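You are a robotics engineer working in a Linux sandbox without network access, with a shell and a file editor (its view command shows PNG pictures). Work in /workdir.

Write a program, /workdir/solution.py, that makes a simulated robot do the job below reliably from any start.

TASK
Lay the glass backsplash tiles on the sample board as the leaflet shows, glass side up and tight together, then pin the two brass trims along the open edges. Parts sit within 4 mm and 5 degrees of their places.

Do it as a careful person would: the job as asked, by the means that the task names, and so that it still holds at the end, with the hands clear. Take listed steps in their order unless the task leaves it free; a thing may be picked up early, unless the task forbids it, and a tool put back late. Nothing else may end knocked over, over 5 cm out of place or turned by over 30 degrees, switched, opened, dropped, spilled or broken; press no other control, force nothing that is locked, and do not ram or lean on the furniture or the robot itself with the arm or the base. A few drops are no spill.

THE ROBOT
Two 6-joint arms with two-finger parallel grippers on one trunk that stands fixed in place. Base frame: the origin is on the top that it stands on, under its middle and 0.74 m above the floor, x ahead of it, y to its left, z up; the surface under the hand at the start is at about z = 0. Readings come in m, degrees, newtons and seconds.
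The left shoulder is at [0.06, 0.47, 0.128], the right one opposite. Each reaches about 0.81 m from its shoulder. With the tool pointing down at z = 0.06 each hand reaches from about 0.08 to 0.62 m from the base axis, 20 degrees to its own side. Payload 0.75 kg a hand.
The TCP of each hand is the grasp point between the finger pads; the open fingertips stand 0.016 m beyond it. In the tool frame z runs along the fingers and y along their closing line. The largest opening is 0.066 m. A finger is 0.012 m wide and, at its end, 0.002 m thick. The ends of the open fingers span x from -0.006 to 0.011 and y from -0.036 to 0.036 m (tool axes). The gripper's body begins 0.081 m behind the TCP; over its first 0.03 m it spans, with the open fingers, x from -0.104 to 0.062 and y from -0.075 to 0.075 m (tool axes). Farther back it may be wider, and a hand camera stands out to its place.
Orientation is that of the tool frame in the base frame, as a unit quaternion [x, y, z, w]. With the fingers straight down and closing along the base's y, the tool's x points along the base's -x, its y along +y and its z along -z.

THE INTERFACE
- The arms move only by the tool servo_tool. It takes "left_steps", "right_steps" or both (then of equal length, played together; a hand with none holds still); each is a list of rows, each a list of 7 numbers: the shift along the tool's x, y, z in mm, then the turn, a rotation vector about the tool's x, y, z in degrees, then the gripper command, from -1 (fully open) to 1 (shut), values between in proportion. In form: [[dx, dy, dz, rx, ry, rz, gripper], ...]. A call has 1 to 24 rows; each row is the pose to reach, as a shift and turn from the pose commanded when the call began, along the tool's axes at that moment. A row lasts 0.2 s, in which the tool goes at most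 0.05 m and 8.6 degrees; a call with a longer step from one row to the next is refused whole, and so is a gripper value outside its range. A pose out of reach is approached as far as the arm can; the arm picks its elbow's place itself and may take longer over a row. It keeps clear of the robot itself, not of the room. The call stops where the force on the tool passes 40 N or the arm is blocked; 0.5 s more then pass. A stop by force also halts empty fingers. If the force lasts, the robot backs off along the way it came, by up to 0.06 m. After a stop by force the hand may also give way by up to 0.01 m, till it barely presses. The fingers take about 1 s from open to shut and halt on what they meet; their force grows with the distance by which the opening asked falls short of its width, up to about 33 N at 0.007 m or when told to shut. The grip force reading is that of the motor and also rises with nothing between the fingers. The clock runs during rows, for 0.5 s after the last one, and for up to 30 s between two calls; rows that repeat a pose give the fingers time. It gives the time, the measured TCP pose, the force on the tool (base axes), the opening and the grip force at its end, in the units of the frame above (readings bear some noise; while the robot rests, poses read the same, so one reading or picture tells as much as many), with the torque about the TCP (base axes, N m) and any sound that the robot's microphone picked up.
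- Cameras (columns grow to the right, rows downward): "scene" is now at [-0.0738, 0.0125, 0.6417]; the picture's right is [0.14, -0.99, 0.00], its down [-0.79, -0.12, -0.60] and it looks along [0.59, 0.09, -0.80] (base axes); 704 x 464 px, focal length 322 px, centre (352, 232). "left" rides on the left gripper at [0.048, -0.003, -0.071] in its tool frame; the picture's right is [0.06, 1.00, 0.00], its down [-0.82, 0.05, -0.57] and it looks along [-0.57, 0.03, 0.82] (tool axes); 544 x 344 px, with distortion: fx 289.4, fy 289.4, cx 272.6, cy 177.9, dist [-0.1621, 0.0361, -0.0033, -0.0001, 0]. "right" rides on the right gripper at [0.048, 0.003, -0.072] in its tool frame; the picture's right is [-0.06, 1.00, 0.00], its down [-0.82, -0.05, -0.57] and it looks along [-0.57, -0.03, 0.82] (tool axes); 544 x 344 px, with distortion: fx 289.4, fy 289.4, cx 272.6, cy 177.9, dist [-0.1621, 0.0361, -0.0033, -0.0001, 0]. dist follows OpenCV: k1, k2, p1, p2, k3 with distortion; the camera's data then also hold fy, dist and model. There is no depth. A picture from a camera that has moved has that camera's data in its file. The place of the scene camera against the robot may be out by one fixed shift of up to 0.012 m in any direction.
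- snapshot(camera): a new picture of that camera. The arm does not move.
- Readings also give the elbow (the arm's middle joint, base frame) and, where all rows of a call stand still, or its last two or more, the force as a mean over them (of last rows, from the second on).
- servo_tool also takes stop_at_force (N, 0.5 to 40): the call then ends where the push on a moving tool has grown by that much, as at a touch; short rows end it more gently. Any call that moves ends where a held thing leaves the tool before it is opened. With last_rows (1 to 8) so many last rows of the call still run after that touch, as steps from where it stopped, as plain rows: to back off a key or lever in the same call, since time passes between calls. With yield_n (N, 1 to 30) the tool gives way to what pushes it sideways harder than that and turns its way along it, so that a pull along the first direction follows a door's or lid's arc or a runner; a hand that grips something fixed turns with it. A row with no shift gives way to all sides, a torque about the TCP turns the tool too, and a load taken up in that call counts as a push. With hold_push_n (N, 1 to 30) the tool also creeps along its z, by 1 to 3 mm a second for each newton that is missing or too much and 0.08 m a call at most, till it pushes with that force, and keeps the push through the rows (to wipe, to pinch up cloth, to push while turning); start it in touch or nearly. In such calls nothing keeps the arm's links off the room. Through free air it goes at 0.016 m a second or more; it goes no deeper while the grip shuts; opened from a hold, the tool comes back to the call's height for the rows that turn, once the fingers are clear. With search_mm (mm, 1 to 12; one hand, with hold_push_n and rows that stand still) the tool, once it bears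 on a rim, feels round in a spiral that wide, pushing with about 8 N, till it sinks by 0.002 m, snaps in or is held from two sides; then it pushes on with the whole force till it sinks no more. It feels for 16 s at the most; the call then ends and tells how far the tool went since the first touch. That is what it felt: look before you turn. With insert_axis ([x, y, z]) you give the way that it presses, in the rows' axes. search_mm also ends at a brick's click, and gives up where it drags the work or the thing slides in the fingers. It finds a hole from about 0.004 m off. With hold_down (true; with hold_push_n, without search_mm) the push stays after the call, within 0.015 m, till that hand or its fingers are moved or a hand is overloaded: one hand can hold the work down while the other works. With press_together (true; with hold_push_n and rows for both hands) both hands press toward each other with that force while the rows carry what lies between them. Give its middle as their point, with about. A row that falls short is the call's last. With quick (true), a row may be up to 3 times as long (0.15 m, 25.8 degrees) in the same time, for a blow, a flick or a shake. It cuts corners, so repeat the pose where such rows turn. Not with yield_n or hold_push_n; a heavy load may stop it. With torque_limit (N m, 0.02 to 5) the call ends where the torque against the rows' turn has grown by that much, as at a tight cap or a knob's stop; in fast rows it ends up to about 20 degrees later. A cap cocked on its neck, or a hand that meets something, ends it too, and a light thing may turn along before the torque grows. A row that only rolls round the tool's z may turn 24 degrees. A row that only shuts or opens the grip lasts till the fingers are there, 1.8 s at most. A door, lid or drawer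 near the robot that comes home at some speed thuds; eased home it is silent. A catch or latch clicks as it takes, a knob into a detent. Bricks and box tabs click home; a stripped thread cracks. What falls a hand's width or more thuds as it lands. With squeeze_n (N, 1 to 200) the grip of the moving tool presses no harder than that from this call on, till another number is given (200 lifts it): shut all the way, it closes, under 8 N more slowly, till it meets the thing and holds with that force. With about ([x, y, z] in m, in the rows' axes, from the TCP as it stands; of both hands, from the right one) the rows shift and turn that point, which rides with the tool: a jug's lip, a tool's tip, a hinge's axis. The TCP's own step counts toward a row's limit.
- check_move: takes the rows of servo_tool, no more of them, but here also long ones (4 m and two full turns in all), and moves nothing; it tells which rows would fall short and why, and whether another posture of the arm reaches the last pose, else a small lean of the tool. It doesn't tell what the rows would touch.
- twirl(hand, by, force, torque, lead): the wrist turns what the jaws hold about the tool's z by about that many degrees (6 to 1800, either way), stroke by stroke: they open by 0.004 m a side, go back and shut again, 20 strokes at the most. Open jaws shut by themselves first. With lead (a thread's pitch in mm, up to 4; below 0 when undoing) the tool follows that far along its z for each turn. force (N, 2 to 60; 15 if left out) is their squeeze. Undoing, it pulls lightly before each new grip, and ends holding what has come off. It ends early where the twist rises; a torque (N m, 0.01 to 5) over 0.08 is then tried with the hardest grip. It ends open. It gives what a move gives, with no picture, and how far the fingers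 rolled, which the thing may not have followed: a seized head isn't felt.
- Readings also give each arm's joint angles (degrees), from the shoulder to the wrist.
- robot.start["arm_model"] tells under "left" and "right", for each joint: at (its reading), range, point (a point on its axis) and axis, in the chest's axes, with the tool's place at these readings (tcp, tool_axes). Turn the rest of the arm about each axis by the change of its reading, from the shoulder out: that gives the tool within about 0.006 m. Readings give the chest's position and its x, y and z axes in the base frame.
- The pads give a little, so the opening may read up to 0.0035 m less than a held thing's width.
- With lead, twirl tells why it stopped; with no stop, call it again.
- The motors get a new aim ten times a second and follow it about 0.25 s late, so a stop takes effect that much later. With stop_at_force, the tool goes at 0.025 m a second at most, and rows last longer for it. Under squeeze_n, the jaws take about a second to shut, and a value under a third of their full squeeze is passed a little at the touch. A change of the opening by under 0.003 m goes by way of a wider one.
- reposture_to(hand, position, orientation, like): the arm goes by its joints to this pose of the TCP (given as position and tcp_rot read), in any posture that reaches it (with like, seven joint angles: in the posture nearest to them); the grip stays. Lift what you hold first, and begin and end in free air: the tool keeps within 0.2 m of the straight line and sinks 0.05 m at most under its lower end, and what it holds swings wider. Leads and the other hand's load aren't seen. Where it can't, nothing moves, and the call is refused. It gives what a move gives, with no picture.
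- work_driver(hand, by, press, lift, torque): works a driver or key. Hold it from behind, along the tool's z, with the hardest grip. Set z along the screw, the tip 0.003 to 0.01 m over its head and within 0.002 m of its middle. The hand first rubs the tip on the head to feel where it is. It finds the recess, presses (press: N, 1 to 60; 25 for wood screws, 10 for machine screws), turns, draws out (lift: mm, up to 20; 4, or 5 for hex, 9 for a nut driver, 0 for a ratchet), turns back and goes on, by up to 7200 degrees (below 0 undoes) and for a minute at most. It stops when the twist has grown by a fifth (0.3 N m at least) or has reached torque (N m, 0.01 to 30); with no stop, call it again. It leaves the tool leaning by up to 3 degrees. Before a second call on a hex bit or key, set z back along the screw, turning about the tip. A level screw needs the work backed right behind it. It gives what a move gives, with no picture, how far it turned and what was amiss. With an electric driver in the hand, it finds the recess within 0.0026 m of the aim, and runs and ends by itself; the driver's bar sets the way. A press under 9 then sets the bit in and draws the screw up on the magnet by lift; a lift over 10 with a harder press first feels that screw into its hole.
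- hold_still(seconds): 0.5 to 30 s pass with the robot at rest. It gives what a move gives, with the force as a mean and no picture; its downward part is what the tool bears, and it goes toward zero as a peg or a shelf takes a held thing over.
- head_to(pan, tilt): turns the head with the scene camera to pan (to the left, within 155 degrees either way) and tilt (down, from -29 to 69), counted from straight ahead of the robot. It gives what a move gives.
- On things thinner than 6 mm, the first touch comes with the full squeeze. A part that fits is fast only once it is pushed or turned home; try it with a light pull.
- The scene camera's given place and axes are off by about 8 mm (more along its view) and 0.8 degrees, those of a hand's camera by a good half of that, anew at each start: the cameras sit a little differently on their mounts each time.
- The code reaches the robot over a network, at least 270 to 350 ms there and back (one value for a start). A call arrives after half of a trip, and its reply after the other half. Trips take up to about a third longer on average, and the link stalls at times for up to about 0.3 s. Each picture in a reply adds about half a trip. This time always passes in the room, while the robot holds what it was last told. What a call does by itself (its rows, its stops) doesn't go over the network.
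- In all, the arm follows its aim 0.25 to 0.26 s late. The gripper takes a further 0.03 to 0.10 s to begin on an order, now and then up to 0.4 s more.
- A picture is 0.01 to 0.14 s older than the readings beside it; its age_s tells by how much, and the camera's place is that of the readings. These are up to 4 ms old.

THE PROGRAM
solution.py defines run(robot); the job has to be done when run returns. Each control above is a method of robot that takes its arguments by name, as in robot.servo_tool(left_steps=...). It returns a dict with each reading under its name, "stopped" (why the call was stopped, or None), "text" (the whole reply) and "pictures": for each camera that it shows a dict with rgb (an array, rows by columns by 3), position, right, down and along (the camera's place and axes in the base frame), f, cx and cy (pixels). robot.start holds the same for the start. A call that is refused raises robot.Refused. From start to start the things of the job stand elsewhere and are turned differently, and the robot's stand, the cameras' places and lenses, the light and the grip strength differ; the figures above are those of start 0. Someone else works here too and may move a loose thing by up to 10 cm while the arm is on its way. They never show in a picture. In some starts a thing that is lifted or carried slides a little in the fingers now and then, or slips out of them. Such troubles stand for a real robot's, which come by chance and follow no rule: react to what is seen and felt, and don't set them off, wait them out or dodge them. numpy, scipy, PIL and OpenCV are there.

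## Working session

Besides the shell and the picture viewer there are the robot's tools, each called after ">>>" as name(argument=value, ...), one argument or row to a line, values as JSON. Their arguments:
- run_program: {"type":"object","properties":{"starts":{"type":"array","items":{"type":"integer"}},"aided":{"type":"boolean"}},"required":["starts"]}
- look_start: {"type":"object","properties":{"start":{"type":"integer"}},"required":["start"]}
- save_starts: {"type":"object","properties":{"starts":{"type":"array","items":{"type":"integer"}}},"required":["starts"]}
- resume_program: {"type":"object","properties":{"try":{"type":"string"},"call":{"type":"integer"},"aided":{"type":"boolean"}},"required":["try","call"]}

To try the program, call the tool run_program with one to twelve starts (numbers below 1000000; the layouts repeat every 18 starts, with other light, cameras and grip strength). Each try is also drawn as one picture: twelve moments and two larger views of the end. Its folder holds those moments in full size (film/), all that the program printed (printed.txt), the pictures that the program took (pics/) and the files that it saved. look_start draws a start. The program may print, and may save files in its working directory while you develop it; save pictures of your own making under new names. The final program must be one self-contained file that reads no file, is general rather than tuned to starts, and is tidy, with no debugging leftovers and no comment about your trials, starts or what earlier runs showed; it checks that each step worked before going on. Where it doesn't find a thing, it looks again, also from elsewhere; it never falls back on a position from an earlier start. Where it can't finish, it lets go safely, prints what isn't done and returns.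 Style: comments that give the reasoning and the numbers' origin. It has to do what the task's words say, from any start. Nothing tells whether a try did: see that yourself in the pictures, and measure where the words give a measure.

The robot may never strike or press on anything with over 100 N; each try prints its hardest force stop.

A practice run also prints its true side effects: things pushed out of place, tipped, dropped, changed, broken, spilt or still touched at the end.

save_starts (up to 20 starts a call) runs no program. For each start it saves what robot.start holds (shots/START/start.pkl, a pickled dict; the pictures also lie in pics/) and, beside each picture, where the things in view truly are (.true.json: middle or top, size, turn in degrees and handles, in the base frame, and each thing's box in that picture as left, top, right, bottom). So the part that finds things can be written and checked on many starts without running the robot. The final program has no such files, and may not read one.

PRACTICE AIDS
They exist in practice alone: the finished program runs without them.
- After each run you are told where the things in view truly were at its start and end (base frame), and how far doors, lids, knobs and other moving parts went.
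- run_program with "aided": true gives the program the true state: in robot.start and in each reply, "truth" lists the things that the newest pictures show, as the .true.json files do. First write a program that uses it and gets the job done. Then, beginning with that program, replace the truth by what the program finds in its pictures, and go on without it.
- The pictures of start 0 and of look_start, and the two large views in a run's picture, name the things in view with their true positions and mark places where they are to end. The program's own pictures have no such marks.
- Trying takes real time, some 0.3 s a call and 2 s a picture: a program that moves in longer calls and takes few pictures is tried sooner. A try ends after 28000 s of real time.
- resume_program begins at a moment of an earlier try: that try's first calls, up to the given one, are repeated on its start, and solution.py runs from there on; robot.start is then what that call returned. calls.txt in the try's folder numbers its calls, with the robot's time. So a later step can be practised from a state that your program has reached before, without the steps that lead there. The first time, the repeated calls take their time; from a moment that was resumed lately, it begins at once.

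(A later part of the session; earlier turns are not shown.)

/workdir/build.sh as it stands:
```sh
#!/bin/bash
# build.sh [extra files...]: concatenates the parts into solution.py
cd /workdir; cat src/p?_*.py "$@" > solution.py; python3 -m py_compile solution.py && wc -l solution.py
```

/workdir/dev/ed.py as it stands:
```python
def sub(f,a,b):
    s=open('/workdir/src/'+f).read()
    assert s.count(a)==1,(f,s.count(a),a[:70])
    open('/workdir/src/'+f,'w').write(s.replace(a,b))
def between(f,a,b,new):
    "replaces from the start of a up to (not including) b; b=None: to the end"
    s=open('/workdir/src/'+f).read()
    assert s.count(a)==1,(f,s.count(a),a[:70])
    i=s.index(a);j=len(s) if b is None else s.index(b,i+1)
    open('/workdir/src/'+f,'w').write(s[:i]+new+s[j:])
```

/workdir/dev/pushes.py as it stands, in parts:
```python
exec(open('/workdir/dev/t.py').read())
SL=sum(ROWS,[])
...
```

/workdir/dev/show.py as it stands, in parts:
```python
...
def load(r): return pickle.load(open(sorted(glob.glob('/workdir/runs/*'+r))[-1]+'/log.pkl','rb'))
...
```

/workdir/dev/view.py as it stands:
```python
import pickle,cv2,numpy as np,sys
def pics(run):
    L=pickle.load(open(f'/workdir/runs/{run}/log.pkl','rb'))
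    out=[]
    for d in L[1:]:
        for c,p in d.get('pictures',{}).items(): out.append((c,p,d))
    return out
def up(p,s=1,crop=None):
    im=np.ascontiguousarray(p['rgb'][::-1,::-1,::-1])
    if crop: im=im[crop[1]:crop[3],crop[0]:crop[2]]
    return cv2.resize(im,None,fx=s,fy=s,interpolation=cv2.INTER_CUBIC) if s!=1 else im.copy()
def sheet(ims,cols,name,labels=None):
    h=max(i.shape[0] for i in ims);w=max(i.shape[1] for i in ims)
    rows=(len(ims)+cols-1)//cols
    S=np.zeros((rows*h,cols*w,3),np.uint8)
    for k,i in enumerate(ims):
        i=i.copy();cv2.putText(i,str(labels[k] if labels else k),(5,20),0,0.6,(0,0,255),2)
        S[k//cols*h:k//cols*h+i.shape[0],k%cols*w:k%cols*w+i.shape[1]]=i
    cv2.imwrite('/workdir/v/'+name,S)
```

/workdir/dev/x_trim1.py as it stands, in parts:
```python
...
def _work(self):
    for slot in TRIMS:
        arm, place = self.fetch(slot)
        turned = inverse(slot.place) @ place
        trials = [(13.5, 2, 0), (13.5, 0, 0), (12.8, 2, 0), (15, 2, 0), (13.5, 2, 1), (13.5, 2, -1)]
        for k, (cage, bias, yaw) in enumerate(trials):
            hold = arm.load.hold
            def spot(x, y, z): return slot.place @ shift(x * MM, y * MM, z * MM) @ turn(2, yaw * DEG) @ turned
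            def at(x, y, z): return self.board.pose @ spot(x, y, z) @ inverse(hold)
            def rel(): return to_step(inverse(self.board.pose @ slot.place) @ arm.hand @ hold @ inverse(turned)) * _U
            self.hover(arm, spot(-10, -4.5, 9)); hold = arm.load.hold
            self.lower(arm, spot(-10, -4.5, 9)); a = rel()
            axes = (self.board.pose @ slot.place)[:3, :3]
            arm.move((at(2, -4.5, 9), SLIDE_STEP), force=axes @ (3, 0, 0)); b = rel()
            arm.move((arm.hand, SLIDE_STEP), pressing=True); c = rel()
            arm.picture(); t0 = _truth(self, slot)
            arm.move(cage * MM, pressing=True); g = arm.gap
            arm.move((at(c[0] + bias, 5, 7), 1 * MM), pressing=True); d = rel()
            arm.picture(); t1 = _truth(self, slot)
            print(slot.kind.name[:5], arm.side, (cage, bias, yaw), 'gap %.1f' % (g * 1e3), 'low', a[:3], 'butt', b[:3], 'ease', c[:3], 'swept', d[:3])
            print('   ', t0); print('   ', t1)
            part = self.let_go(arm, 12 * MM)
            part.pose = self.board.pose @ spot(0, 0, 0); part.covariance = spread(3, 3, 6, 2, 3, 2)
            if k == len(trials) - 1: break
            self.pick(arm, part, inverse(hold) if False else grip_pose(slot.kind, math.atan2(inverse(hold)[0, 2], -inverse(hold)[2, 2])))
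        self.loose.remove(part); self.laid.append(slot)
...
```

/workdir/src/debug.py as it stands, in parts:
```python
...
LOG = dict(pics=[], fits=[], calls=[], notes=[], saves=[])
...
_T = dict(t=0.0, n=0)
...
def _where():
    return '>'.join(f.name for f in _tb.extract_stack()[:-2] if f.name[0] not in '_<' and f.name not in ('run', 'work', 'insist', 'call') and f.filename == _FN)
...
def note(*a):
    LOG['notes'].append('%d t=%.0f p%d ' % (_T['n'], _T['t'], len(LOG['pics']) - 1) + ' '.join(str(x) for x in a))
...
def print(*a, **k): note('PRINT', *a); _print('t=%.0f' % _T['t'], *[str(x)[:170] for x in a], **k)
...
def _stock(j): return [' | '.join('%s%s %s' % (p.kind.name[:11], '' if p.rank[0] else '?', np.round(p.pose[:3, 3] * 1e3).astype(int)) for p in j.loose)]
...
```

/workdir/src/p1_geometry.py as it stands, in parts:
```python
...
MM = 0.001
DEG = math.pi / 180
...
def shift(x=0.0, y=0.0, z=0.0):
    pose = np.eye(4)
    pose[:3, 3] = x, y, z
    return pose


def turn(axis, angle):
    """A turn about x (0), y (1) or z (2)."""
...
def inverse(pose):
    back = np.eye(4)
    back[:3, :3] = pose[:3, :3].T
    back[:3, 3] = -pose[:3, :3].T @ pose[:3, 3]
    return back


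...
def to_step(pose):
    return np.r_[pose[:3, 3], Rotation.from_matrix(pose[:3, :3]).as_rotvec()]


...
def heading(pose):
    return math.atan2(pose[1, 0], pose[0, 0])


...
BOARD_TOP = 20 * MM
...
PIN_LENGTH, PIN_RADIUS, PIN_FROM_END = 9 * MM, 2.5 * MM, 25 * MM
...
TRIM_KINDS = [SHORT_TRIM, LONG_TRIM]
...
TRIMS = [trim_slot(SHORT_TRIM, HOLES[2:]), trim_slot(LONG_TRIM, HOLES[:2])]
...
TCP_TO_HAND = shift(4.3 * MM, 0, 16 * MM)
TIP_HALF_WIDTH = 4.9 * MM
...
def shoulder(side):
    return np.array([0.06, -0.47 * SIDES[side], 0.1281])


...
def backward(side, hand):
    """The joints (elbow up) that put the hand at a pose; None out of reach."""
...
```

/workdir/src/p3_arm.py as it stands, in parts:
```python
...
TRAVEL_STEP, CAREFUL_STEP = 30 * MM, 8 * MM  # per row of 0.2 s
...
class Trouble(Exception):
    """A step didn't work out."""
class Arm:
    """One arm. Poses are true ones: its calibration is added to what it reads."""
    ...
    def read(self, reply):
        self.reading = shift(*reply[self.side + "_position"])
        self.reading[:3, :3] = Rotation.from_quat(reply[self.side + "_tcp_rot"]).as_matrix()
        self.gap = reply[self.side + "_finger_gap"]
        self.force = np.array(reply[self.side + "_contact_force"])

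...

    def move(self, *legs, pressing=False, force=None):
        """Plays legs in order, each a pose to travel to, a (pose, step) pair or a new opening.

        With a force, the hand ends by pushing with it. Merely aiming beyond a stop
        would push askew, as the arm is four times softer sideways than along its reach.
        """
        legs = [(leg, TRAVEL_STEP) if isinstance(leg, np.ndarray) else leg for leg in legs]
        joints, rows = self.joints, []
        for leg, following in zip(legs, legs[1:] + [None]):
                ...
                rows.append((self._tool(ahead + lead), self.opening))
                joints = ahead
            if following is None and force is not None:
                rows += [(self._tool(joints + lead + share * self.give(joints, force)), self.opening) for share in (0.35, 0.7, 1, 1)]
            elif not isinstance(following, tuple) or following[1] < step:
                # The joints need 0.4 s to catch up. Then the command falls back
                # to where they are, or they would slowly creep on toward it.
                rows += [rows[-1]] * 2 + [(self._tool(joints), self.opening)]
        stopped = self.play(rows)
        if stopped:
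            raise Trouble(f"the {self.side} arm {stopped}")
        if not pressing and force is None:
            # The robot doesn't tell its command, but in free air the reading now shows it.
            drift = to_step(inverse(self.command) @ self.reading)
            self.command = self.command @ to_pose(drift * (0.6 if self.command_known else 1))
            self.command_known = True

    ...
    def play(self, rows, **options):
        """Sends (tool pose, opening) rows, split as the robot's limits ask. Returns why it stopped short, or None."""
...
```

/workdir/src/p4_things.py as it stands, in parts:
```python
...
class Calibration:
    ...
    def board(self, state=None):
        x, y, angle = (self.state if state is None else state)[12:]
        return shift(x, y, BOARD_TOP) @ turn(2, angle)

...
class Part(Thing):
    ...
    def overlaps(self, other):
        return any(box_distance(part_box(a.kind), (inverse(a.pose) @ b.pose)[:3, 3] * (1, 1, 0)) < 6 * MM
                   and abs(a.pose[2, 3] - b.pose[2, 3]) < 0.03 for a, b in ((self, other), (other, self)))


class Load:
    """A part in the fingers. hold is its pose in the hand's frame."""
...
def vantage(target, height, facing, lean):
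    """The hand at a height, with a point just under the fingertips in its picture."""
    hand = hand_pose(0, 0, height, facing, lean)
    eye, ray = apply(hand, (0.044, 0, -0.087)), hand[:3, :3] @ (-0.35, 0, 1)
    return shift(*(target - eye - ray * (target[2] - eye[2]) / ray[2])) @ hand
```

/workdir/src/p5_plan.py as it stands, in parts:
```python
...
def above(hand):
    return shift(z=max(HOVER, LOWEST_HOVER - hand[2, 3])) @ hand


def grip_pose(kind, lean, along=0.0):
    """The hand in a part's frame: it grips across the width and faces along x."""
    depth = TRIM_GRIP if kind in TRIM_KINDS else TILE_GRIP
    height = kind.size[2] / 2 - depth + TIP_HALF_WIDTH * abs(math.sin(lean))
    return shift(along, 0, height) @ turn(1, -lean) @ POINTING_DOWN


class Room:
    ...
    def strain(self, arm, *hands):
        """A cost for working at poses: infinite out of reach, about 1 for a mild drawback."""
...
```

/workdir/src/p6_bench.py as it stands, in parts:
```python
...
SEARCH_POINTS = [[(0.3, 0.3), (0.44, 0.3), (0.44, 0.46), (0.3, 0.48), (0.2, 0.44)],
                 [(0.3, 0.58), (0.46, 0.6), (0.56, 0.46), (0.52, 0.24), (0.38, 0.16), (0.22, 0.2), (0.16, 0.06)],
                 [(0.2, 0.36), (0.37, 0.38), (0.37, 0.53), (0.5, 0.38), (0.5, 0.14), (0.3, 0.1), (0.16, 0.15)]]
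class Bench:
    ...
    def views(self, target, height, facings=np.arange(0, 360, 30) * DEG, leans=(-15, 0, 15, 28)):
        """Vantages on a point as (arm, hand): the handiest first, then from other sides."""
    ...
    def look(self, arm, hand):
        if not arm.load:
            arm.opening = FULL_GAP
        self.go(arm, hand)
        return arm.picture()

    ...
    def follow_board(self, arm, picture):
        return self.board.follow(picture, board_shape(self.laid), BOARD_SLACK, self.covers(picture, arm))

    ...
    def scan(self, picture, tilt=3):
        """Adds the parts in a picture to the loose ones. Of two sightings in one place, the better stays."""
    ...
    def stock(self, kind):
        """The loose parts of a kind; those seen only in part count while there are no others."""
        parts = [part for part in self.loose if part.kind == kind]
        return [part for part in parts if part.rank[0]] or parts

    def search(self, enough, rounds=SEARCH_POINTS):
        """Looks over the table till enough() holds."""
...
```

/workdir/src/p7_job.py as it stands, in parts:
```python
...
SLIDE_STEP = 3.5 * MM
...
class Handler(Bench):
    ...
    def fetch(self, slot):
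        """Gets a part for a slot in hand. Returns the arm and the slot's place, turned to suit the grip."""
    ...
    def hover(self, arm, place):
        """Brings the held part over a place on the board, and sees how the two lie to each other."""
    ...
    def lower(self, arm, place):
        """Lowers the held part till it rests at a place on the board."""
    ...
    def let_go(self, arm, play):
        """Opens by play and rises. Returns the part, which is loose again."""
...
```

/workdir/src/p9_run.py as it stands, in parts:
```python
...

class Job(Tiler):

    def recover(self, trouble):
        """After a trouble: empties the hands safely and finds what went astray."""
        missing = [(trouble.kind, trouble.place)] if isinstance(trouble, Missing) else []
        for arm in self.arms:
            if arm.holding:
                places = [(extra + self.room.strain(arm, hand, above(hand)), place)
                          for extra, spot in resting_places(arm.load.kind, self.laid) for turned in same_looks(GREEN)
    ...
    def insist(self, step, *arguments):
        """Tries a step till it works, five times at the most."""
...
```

View /workdir/v/a.png

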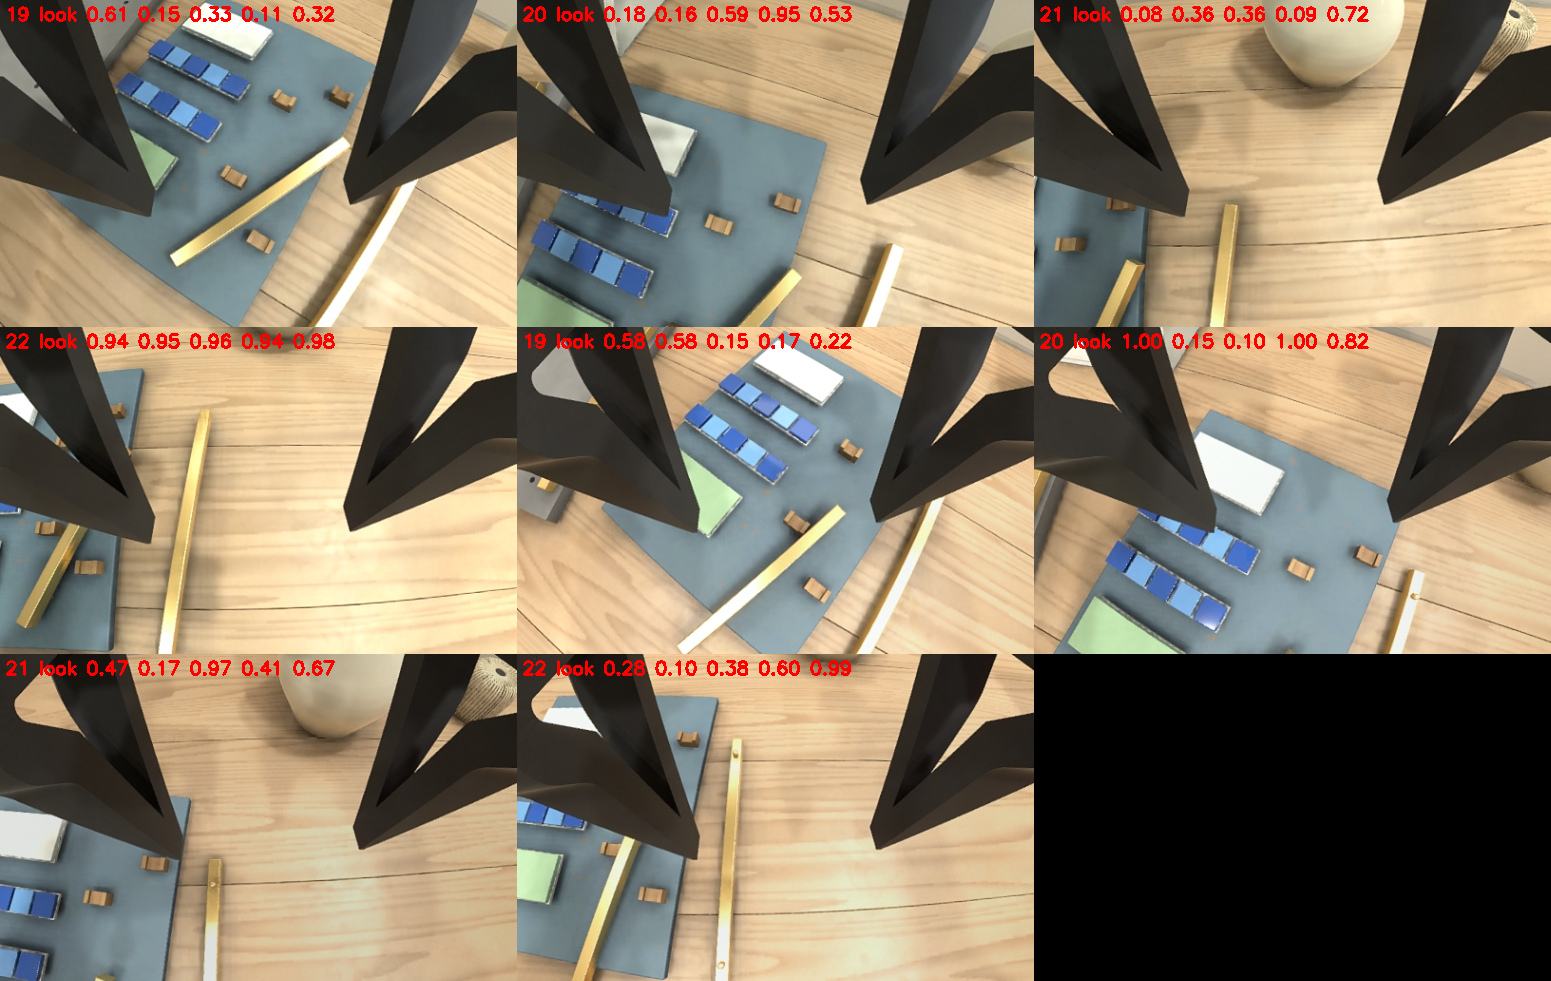

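```bash
cd /workdir; export OMP_NUM_THREADS=1; cat > src/p8_trim.py <<'E'
# ---------------------------------------------------------------------------
# Pinning the trims
# ---------------------------------------------------------------------------

class Trimmer(Tiler):

    def examine(self, part):
        """Looks at a trim from across it. Only with both ends in view can its length and height be told."""
        self.loose.remove(part)
        middle, across = part.pose[:3, 3], heading(part.pose) + np.array([90, -90, 60, -120, 120, -60]) * DEG
        for arm, hand in itertools.islice(self.views(middle, 0.17, across, leans=(-15, 0, 15)), 3):
            picture = self.look(arm, hand)
            self.scan(picture, tilt=4)
            for other in self.loose:
                if other.seen_from is picture.hand and other.kind in TRIM_KINDS and other.rank[0] and other.overlaps(part):
                    other.pins_known = True
                    return

    def examine_trims(self, kind):
        while not any(part.pins_known for part in self.stock(kind)):
            def unknown():
                return [part for part in self.loose if not part.pins_known]
            self.search(unknown)
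            if not unknown():
                raise Trouble(f"no {kind.name} was found")
            self.examine(max(unknown(), key=lambda part: (part.kind == kind, part.rank)))


E
sed -i 's/^class Job(Tiler)/class Job(Trimmer)/' src/p9_run.py
sed -i "s/^        arm, place = self.fetch(slot)$/        self.examine_trims(slot.kind); print(_stock(self)); arm, place = self.fetch(slot)/" dev/x_trim1.py
./build.sh src/debug.py dev/x_trim1.py
```

```text
1932 solution.py
```

>>> resume_program(
  try="014_start0",
  call=472,
  aided=true,
)

```text
start 0: the program ran to its end; ended at 1222 s after 42 calls; force stops 0; side effects: none; picture: runs/018_start0/film.png
truly, at the start (base frame, m): sample board middle [0.367, 0.111, 0.017], turned -79.0 degrees; green tile middle [0.601, 0.578, 0.026], turned -88.0 degrees; green tile middle [0.521, 0.576, 0.026], turned -88.0 degrees; green half tile middle [0.524, 0.456, 0.026], turned -88.0 degrees; blue mosaic strip middle [0.367, -0.155, 0.026], turned -88.0 degrees; blue mosaic strip middle [0.422, -0.154, 0.026], turned -88.0 degrees; white half tile middle [0.444, 0.453, 0.026], turned -88.0 degrees; white tile middle [0.487, -0.149, 0.026], turned -88.0 degrees; white tile middle [0.441, 0.573, 0.026], turned -88.0 degrees; green tile middle [0.302, -0.154, 0.026], turned -88.0 degrees; teal tile middle [0.361, 0.571, 0.026], turned -88.0 degrees; teal half tile middle [0.604, 0.458, 0.026], turned -88.0 degrees; short brass trim middle [0.339, -0.294, 0.026], turned -23.0 degrees; long brass trim middle [0.345, -0.397, 0.012], turned 174.0 degrees; trim board middle [0.388, -0.207, 0.015], turned -88.0 degrees; tile board middle [0.492, 0.53, 0.011], turned -88.0 degrees
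truly, at the end (base frame, m): sample board middle [0.367, 0.111, 0.017], turned -79.0 degrees; green tile middle [0.446, 0.111, 0.024], turned 101.0 degrees; green tile middle [0.427, 0.209, 0.024], turned 101.0 degrees; green half tile middle [0.46, 0.038, 0.024], turned -169.0 degrees; blue mosaic strip middle [0.393, 0.19, 0.024], turned -79.0 degrees; blue mosaic strip middle [0.417, 0.068, 0.024], turned -79.0 degrees; white half tile middle [0.35, 0.22, 0.024], turned -169.0 degrees; white tile middle [0.383, 0.049, 0.024], turned -79.0 degrees; white tile middle [0.364, 0.146, 0.024], turned 101.0 degrees; green tile middle [0.306, 0.186, 0.024], turned -79.0 degrees; teal tile middle [0.325, 0.088, 0.024], turned 101.0 degrees; teal half tile middle [0.338, 0.015, 0.024], turned -169.0 degrees; short brass trim middle [0.398, -0.005, 0.03], turned 11.0 degrees; long brass trim middle [0.345, -0.397, 0.012], turned 174.0 degrees; tile board middle [0.492, 0.53, 0.011], turned -88.0 degrees; trim board middle [0.388, -0.207, 0.015], turned -88.0 degrees
restored /workdir/runs/014_start0/saves.pkl tile teal half tile
t=1141 ['white tile? [590 109  20] | long brass  [ 389 -403   17] | short brass [ 333 -295   30]']
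t=1177 short right (13.5, 2, 0) gap 13.7 low [-7.2 -4.7 10.2] butt [-0.3 -2.2  9.9] ease [-0.4 -1.8 10.1] swept [4.2 3.3 6.2]
t=1177     TRUE xy [ 0.  -2.4] z 9 yaw -1 tilt 0 ft [0.02, 0.043] B [0.367, 0.111]
t=1177     TRUE xy [-0.4  0.7] z 0 yaw 0 tilt 6 ft [0.011, 0.035] B [0.367, 0.111]
t=1210 short right (13.5, 0, 0) gap 13.5 low [-8.9 -4.2 11.9] butt [ 5.2 -4.5 11.9] ease [ 5.2 -4.4 12.4] swept [ 7.1  4.9 10.3]
t=1210     TRUE xy [ 0.4 -5.5] z 9 yaw 0 tilt 0 ft [0.02, 0.044] B [0.367, 0.111]
t=1210     TRUE xy [-0.2  1.7] z 7 yaw 0 tilt 20 ft [0.017, 0.044] B [0.367, 0.111]
t=1215 Not done, because the short brass trim is no longer at [ 0.4 -0.   0. ]: short brass trim, long brass trim
calls 514 pics 12 sim s 1222.0 cpu 7
```

```bash
cd /workdir; export OMP_NUM_THREADS=1; cut -c1-200 runs/018_start0/notes.txt | grep -v PRINT; python3 dev/show.py 018_start0 0:12 4 0.72 nodots
```

```text
481 t=1158 p2 pick True right short brass trim [ 332. -295.   30.] lean 16 gap 11.1
485 t=1168 p3 lower [ 2.8 -0.2  1.2 -0.1 -0.5  0.1]
499 t=1192 p7 pick True right short brass trim [396.  -7.  30.] lean 17 gap 11.2
503 t=1200 p8 lower [ 1.1  0.3  2.9  0.3 -0.5  0. ]
```

View /workdir/v/a.png

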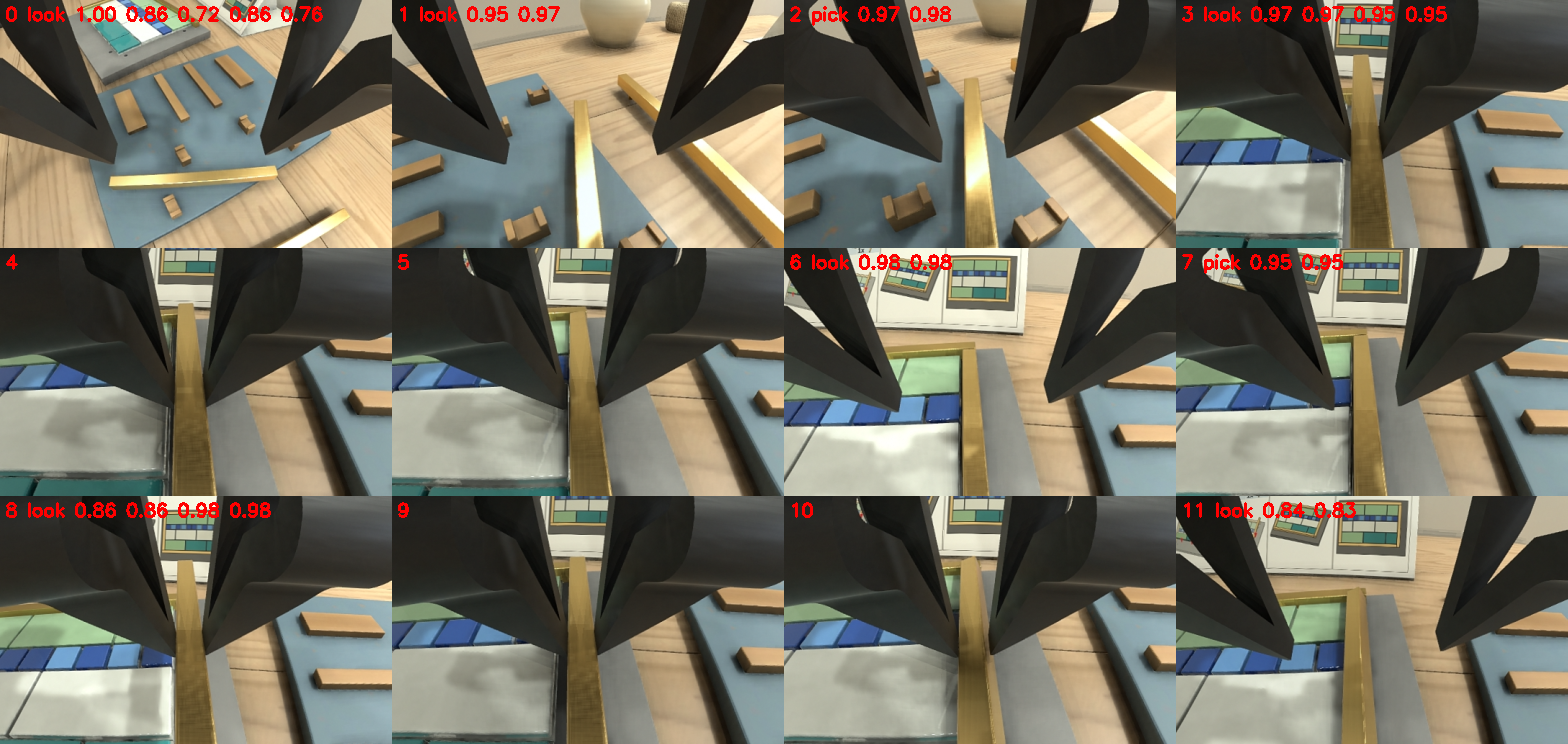

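```bash
cd /workdir; export OMP_NUM_THREADS=1; cat > /tmp/e.py <<'E'
import sys;sys.path.insert(0,'/workdir/dev')
from ed import *
sub('p3_arm.py','def move(self, *legs, pressing=False, force=None):','def move(self, *legs, pressing=False, force=None, **options):')
sub('p3_arm.py','stopped = self.play(rows)','stopped = self.play(rows, **options)')
s=open('/workdir/src/p8_trim.py').read().rstrip()
s=s.replace('''class Trimmer(Tiler):
''','''# In a trim's slot, x points to its stop and y to the tiles. It is stood on its pins short of both.
STAND_OFF = np.array([-12 * MM, -4.5 * MM, PIN_LENGTH])
# Fingers this far apart, with their tips this high over the board, keep a
# standing trim upright within 7 degrees, let it fall freely, and clear the tiles.
CAGE_GAP, CAGE_HEIGHT = 13.3 * MM, 11 * MM
SWEEP = np.array([(8, 4), (8, -3), (8, 2), (8, 0)]) * MM
LIGHT_SQUEEZE, FULL_SQUEEZE = 3, 200
CREEP_STEP = 1.2 * MM


class Trimmer(Tiler):
''')
s+='''

    def insert(self, arm, slot, place):
        """Gets the pins of the held trim into their holes, which leave only 0.6 mm of play."""
        grip = inverse(slot.place) @ place
        standing = slot.place @ shift(*STAND_OFF) @ grip
        self.hover(arm, standing)
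        self.lower(arm, standing)
        grip = grip @ inverse(arm.load.hold)
        grip[2, 3] = CAGE_HEIGHT - slot.kind.size[2] / 2 + TIP_HALF_WIDTH * abs(grip[2, 0])

        def at(x, y):
            return self.board.pose @ slot.place @ shift(x, y) @ grip

        arm.move(CAGE_GAP, (at(*STAND_OFF[:2]), SLIDE_STEP), pressing=True)
        self.probe('caged', arm, slot, at)
        arm.move(0.0, (at(6 * MM, STAND_OFF[1]), SLIDE_STEP), pressing=True, squeeze_n=LIGHT_SQUEEZE)
        self.follow_board(arm, arm.picture())
        self.probe('butted', arm, slot, at)
        arm.move(CAGE_GAP, pressing=True, squeeze_n=FULL_SQUEEZE)
        for point in SWEEP:
            arm.move((at(*point), CREEP_STEP), pressing=True)
            self.probe('sweep', arm, slot, at)


'''
open('/workdir/src/p8_trim.py','w').write(s)
E
python3 /tmp/e.py; cat > dev/x_trim1.py <<'E'
def _truth(j, slot):
    T = {t['name']: t for t in _T['truth']}
    t, b = T.get(slot.kind.name), T.get('sample board')
    if not t or not b: return 'no truth'
    B = shift(*b['centre'][:2], BOARD_TOP) @ turn(2, b['yaw'] * DEG)
    r = inverse(B @ slot.place) @ shift(*t['centre']) @ turn(2, t['yaw'] * DEG)
    return 'TRUE %s z%.0f y%.0f t%s B%s' % (r[:2, 3] * 1e3, t['centre'][2] * 1e3 - 23, (heading(r) / DEG + 90) % 180 - 90, t['tilt'], [round(v * 1e3) for v in b['centre'][:2]])
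def _probe(self, tag, arm, slot, at):
    arm.picture(); d = (self.board.pose @ slot.place)[:3, :3].T @ (arm.hand[:3, 3] - at(0, 0)[:3, 3]) * 1e3
    note('   ', tag, d, 'gap %.1f' % (arm.gap * 1e3), _truth(self, slot))
Job.probe = _probe
def _work(self):
    for slot in TRIMS:
        self.examine_trims(slot.kind); arm, place = self.fetch(slot)
        for k in range(N_TRIALS):
            self.insert(arm, slot, place)
            lean = math.atan2(inverse(arm.load.hold)[0, 2], -inverse(arm.load.hold)[2, 2])
            part = self.let_go(arm, 12 * MM); arm.picture(); res = _truth(self, slot); print(slot.kind.name[:5], arm.side, res)
            if k == N_TRIALS - 1: break
            z = float(res.split(' z')[1].split()[0]) * MM
            pose = self.board.pose @ shift(z=z) @ place; grip = grip_pose(slot.kind, lean) @ shift(z=-3.5 * MM + z / 3)
            arm.move(pose @ shift(z=15 * MM) @ grip); arm.move((pose @ grip, CAREFUL_STEP), pressing=True)
            hand = arm.hand; arm.move(0.0, pressing=True); part.pose = pose; self.loose.remove(part); arm.load = Load(part, hand)
            arm.move((above(hand), SLIDE_STEP))
        self.loose.remove(part); self.laid.append(slot)
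Job.work = _work
N_TRIALS = 4
E
./build.sh src/debug.py dev/x_trim1.py
```

```text
1957 solution.py
```

>>> resume_program(
  try="014_start0",
  call=472,
  aided=true,
)

```text
start 0: the program ran to its end; ended at 1376 s after 123 calls; force stops 0; side effects: none; picture: runs/019_start0/film.png
truly, at the start (base frame, m): sample board middle [0.367, 0.111, 0.017], turned -79.0 degrees; green tile middle [0.601, 0.578, 0.026], turned -88.0 degrees; green tile middle [0.521, 0.576, 0.026], turned -88.0 degrees; green half tile middle [0.524, 0.456, 0.026], turned -88.0 degrees; blue mosaic strip middle [0.367, -0.155, 0.026], turned -88.0 degrees; blue mosaic strip middle [0.422, -0.154, 0.026], turned -88.0 degrees; white half tile middle [0.444, 0.453, 0.026], turned -88.0 degrees; white tile middle [0.487, -0.149, 0.026], turned -88.0 degrees; white tile middle [0.441, 0.573, 0.026], turned -88.0 degrees; green tile middle [0.302, -0.154, 0.026], turned -88.0 degrees; teal tile middle [0.361, 0.571, 0.026], turned -88.0 degrees; teal half tile middle [0.604, 0.458, 0.026], turned -88.0 degrees; short brass trim middle [0.339, -0.294, 0.026], turned -23.0 degrees; long brass trim middle [0.345, -0.397, 0.012], turned 174.0 degrees; trim board middle [0.388, -0.207, 0.015], turned -88.0 degrees; tile board middle [0.492, 0.53, 0.011], turned -88.0 degrees
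truly, at the end (base frame, m): sample board middle [0.367, 0.111, 0.017], turned -79.0 degrees; green tile middle [0.446, 0.111, 0.024], turned 101.0 degrees; green tile middle [0.427, 0.209, 0.024], turned 101.0 degrees; green half tile middle [0.46, 0.038, 0.024], turned -169.0 degrees; blue mosaic strip middle [0.393, 0.19, 0.024], turned -79.0 degrees; blue mosaic strip middle [0.417, 0.068, 0.024], turned -79.0 degrees; white half tile middle [0.35, 0.22, 0.024], turned -169.0 degrees; white tile middle [0.383, 0.048, 0.024], turned -79.0 degrees; white tile middle [0.364, 0.146, 0.024], turned 101.0 degrees; green tile middle [0.306, 0.186, 0.024], turned -79.0 degrees; teal tile middle [0.325, 0.088, 0.024], turned 101.0 degrees; teal half tile middle [0.338, 0.015, 0.024], turned -169.0 degrees; short brass trim middle [0.398, -0.007, 0.023], turned 11.0 degrees; long brass trim middle [0.307, -0.288, 0.02], turned 146.0 degrees; tile board middle [0.492, 0.53, 0.011], turned -88.0 degrees; trim board middle [0.388, -0.207, 0.015], turned -88.0 degrees
restored /workdir/runs/014_start0/saves.pkl tile teal half tile
t=1192 short right TRUE [-0.6 -0.2] z0 y0 t0 B[367, 111]
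t=1234 short right TRUE [ 0.4 -0.4] z0 y0 t0 B[367, 111]
t=1278 short right TRUE [-0.8 -1.2] z5 y-1 t3 B[367, 111]
t=1320 short right TRUE [-0.6 -0.2] z0 y0 t0 B[367, 111]
t=1370 Not done, because the right arm stopped in row 13 (right hand): the held thing left the tool; the commanded pose is now the measured one: long brass trim
Traceback (most recent call last):
  File "solution.py", line 1926, in run
    try: _run(_Spy(robot))
         ~~~~^^^^^^^^^^^^^
  File "solution.py", line 1820, in run
    job.park(arm)
    ~~~~~~~~^^^^^
  File "solution.py", line 1305, in park
    self.go(arm, hand_pose(0.29, -0.47 * SIDES[arm.side], 0.15, 0), alone=False)
    ~~~~~~~^^^^^^^^^^^^^^^^^^^^^^^^^^^^^^^^^^^^^^^^^^^^^^^^^^^^^^^^^^^^^^^^^^^^^
  File "solution.py", line 1302, in go
    raise Trouble(f"the {arm.load.kind.name} slipped out of the {arm.side} hand")
<run_path>.Trouble: the long brass trim slipped out of the right hand

calls 595 pics 45 sim s 1375.8 cpu 18
```

```bash
cd /workdir; cut -d' ' -f3- $(ls -d runs/*_start0 | tail -1)/notes.txt | cut -c1-130
```

```text
p2 pick True right short brass trim [ 332. -295.   31.] lean 16 gap 11.1
p3 lower [ 2.4 -0.   1.3 -0.1 -0.4 -0.1]
p4     caged [-8.  -3.9  3.5] gap 14.0 TRUE [-8.6 -4.8] z9 y0 t1 B[367, 111]
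p6     butted [ 5.4 -2.8  0.6] gap 11.7 TRUE [ 1.  -2.6] z9 y0 t0 B[367, 111]
p7     sweep [10.8  1.7 -0. ] gap 13.2 TRUE [-0.4  0.7] z0 y0 t6 B[367, 111]
p8     sweep [11.4 -2.3 -0.7] gap 13.2 TRUE [-0.8 -1.2] z0 y0 t6 B[367, 111]
p9     sweep [11.8  0.4 -1.1] gap 13.1 TRUE [-0.6 -0.2] z0 y0 t0 B[367, 111]
p10     sweep [10.5 -0.6 -2. ] gap 13.1 TRUE [-0.6 -0.2] z0 y0 t0 B[367, 111]
p11 PRINT short right TRUE [-0.6 -0.2] z0 y0 t0 B[367, 111]
p12 lower [ 1.7  0.3  0.9  0.3 -0.3 -0.1]
p13     caged [-10.   -5.1   0.8] gap 13.4 TRUE [-9.6 -4.6] z9 y0 t0 B[367, 111]
p15     butted [ 0.5 -1.3  0.7] gap 11.6 TRUE [ 0.2 -1.4] z8 y-2 t1 B[367, 111]
p16     sweep [10.4  2.5  0.4] gap 13.9 TRUE [-0.4  0.7] z0 y0 t6 B[367, 111]
p17     sweep [ 9.7 -2.8  1.2] gap 14.0 TRUE [ 0.2 -1.4] z0 y0 t7 B[367, 111]
p18     sweep [9.4 1.1 2.6] gap 13.9 TRUE [ 0.4 -0.4] z0 y0 t1 B[367, 111]
p19     sweep [9.3 0.5 0. ] gap 13.5 TRUE [ 0.4 -0.4] z0 y0 t0 B[367, 111]
p20 PRINT short right TRUE [ 0.4 -0.4] z0 y0 t0 B[367, 111]
p21 lower [ 1.   0.2  0.2  0.1 -0.3  0. ]
p22     caged [-9.7 -5.   2.4] gap 13.1 TRUE [-10.9  -6.4] z9 y0 t0 B[367, 111]
p24     butted [ 1.2 -2.3  2. ] gap 11.8 TRUE [ 1.  -2.6] z9 y-1 t0 B[367, 111]
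p25     sweep [11.4  2.4  5. ] gap 13.9 TRUE [-0.6 -0.2] z5 y-1 t8 B[367, 111]
p26     sweep [ 9.8 -3.   4.2] gap 13.9 TRUE [-1.  -2.2] z5 y-1 t5 B[367, 111]
p27     sweep [11.1  2.   3. ] gap 13.4 TRUE [-0.6 -0.2] z5 y-1 t8 B[367, 111]
p28     sweep [9.8 1.2 4.3] gap 13.4 TRUE [-0.6 -0.2] z5 y-1 t6 B[367, 111]
p29 PRINT short right TRUE [-0.8 -1.2] z5 y-1 t3 B[367, 111]
p30 lower [-0.1  0.5  3.   0.3 -0.2  0.3]
p31     caged [-10.4  -4.4   0.9] gap 13.6 TRUE [-13.7  -4.8] z9 y1 t0 B[367, 111]
p33     butted [ 4.3 -4.3  0.5] gap 11.5 TRUE [ 0.6 -4.6] z9 y0 t0 B[367, 111]
p34     sweep [9.1 2.4 0.9] gap 13.9 TRUE [-0.4  0.7] z0 y0 t6 B[367, 111]
p35     sweep [ 8.8 -2.   1.6] gap 13.9 TRUE [-0.8 -1.2] z0 y0 t6 B[367, 111]
p36     sweep [9.4 0.7 0.5] gap 13.8 TRUE [-0.6 -0.2] z0 y0 t0 B[367, 111]
p37     sweep [8.7 0.4 1.9] gap 13.8 TRUE [-0.6 -0.2] z0 y0 t0 B[367, 111]
p38 PRINT short right TRUE [-0.6 -0.2] z0 y0 t0 B[367, 111]
p44 pick True right long brass trim [ 335. -397.   16.] lean -23 gap 11.3
p44 [stopped: stopped in row 13 (right hand): the held thing left the tool; the commanded pose is now the measured one]
p44 PRINT Not done, because the right arm stopped in row 13 (right hand): the held thing left the tool; the commanded pose is now 
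```

```bash
cd /workdir; export OMP_NUM_THREADS=1; cat >> src/debug.py <<'E'
_play0 = Arm.play
def _play(self, rows, **o):
    before = self.joints - self.offsets; r = _play0(self, rows, **o)
    q = [backward(self.side, p @ TCP_TO_HAND) for p, _ in rows]
    LOG.setdefault('plays', []).append(dict(n=_T['n'], side=self.side, where=_where(), before=before, rows=q, after=self.joints - self.offsets, stopped=r, load=bool(self.load), command=self.command, reading=self.reading))
    return r
_play.__name__ = '_play'; Arm.play = _play
E
cat > /tmp/e.py <<'E'
import sys;sys.path.insert(0,'/workdir/dev')
from ed import *
E
cat > dev/x_exam.py <<'E'
def _work(self):
    self.insist(self.calibrate)
    self.search(lambda: False, [SEARCH_POINTS[0]]) if False else None
    arms = self.arms; self.arms = arms[1:] + arms[:1]
    for x, y in SEARCH_POINTS[0]:
        arm = arms[1]; target = np.array([x, -y, 0.024]); out = target - shoulder('right')
        hand = next((h for h in (vantage(target, 0.18, math.atan2(out[1], out[0]), lean * DEG) for lean in (-15, -5, 5, 15)) if self.room.strain(arm, h) < 3.5), None)
        self.scan(self.look(arm, hand))
    note('stock', _stock(self))
    for kind in TRIM_KINDS:
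        try: self.examine_trims(kind)
        except Trouble as t: print(t)
    T = [p for p in self.loose if p.kind in TRIM_KINDS]
    print(*['%s%s %s' % (p.kind.name[:5], '' if p.pins_known else '?', to_step(p.pose) * _U) for p in T])
    for p in T:
        # extra views for developing the pin test
        for height, leans in ((0.11, (15, 28)), (0.14, (-15, 0))):
            for arm, hand in itertools.islice(self.views(p.pose[:3, 3], height, heading(p.pose) + np.array([90, -90]) * DEG, leans), 2): self.look(arm, hand)
    self.arms = arms
Job.work = _work
E
./build.sh src/debug.py dev/x_exam.py
```

```text
1957 solution.py
```

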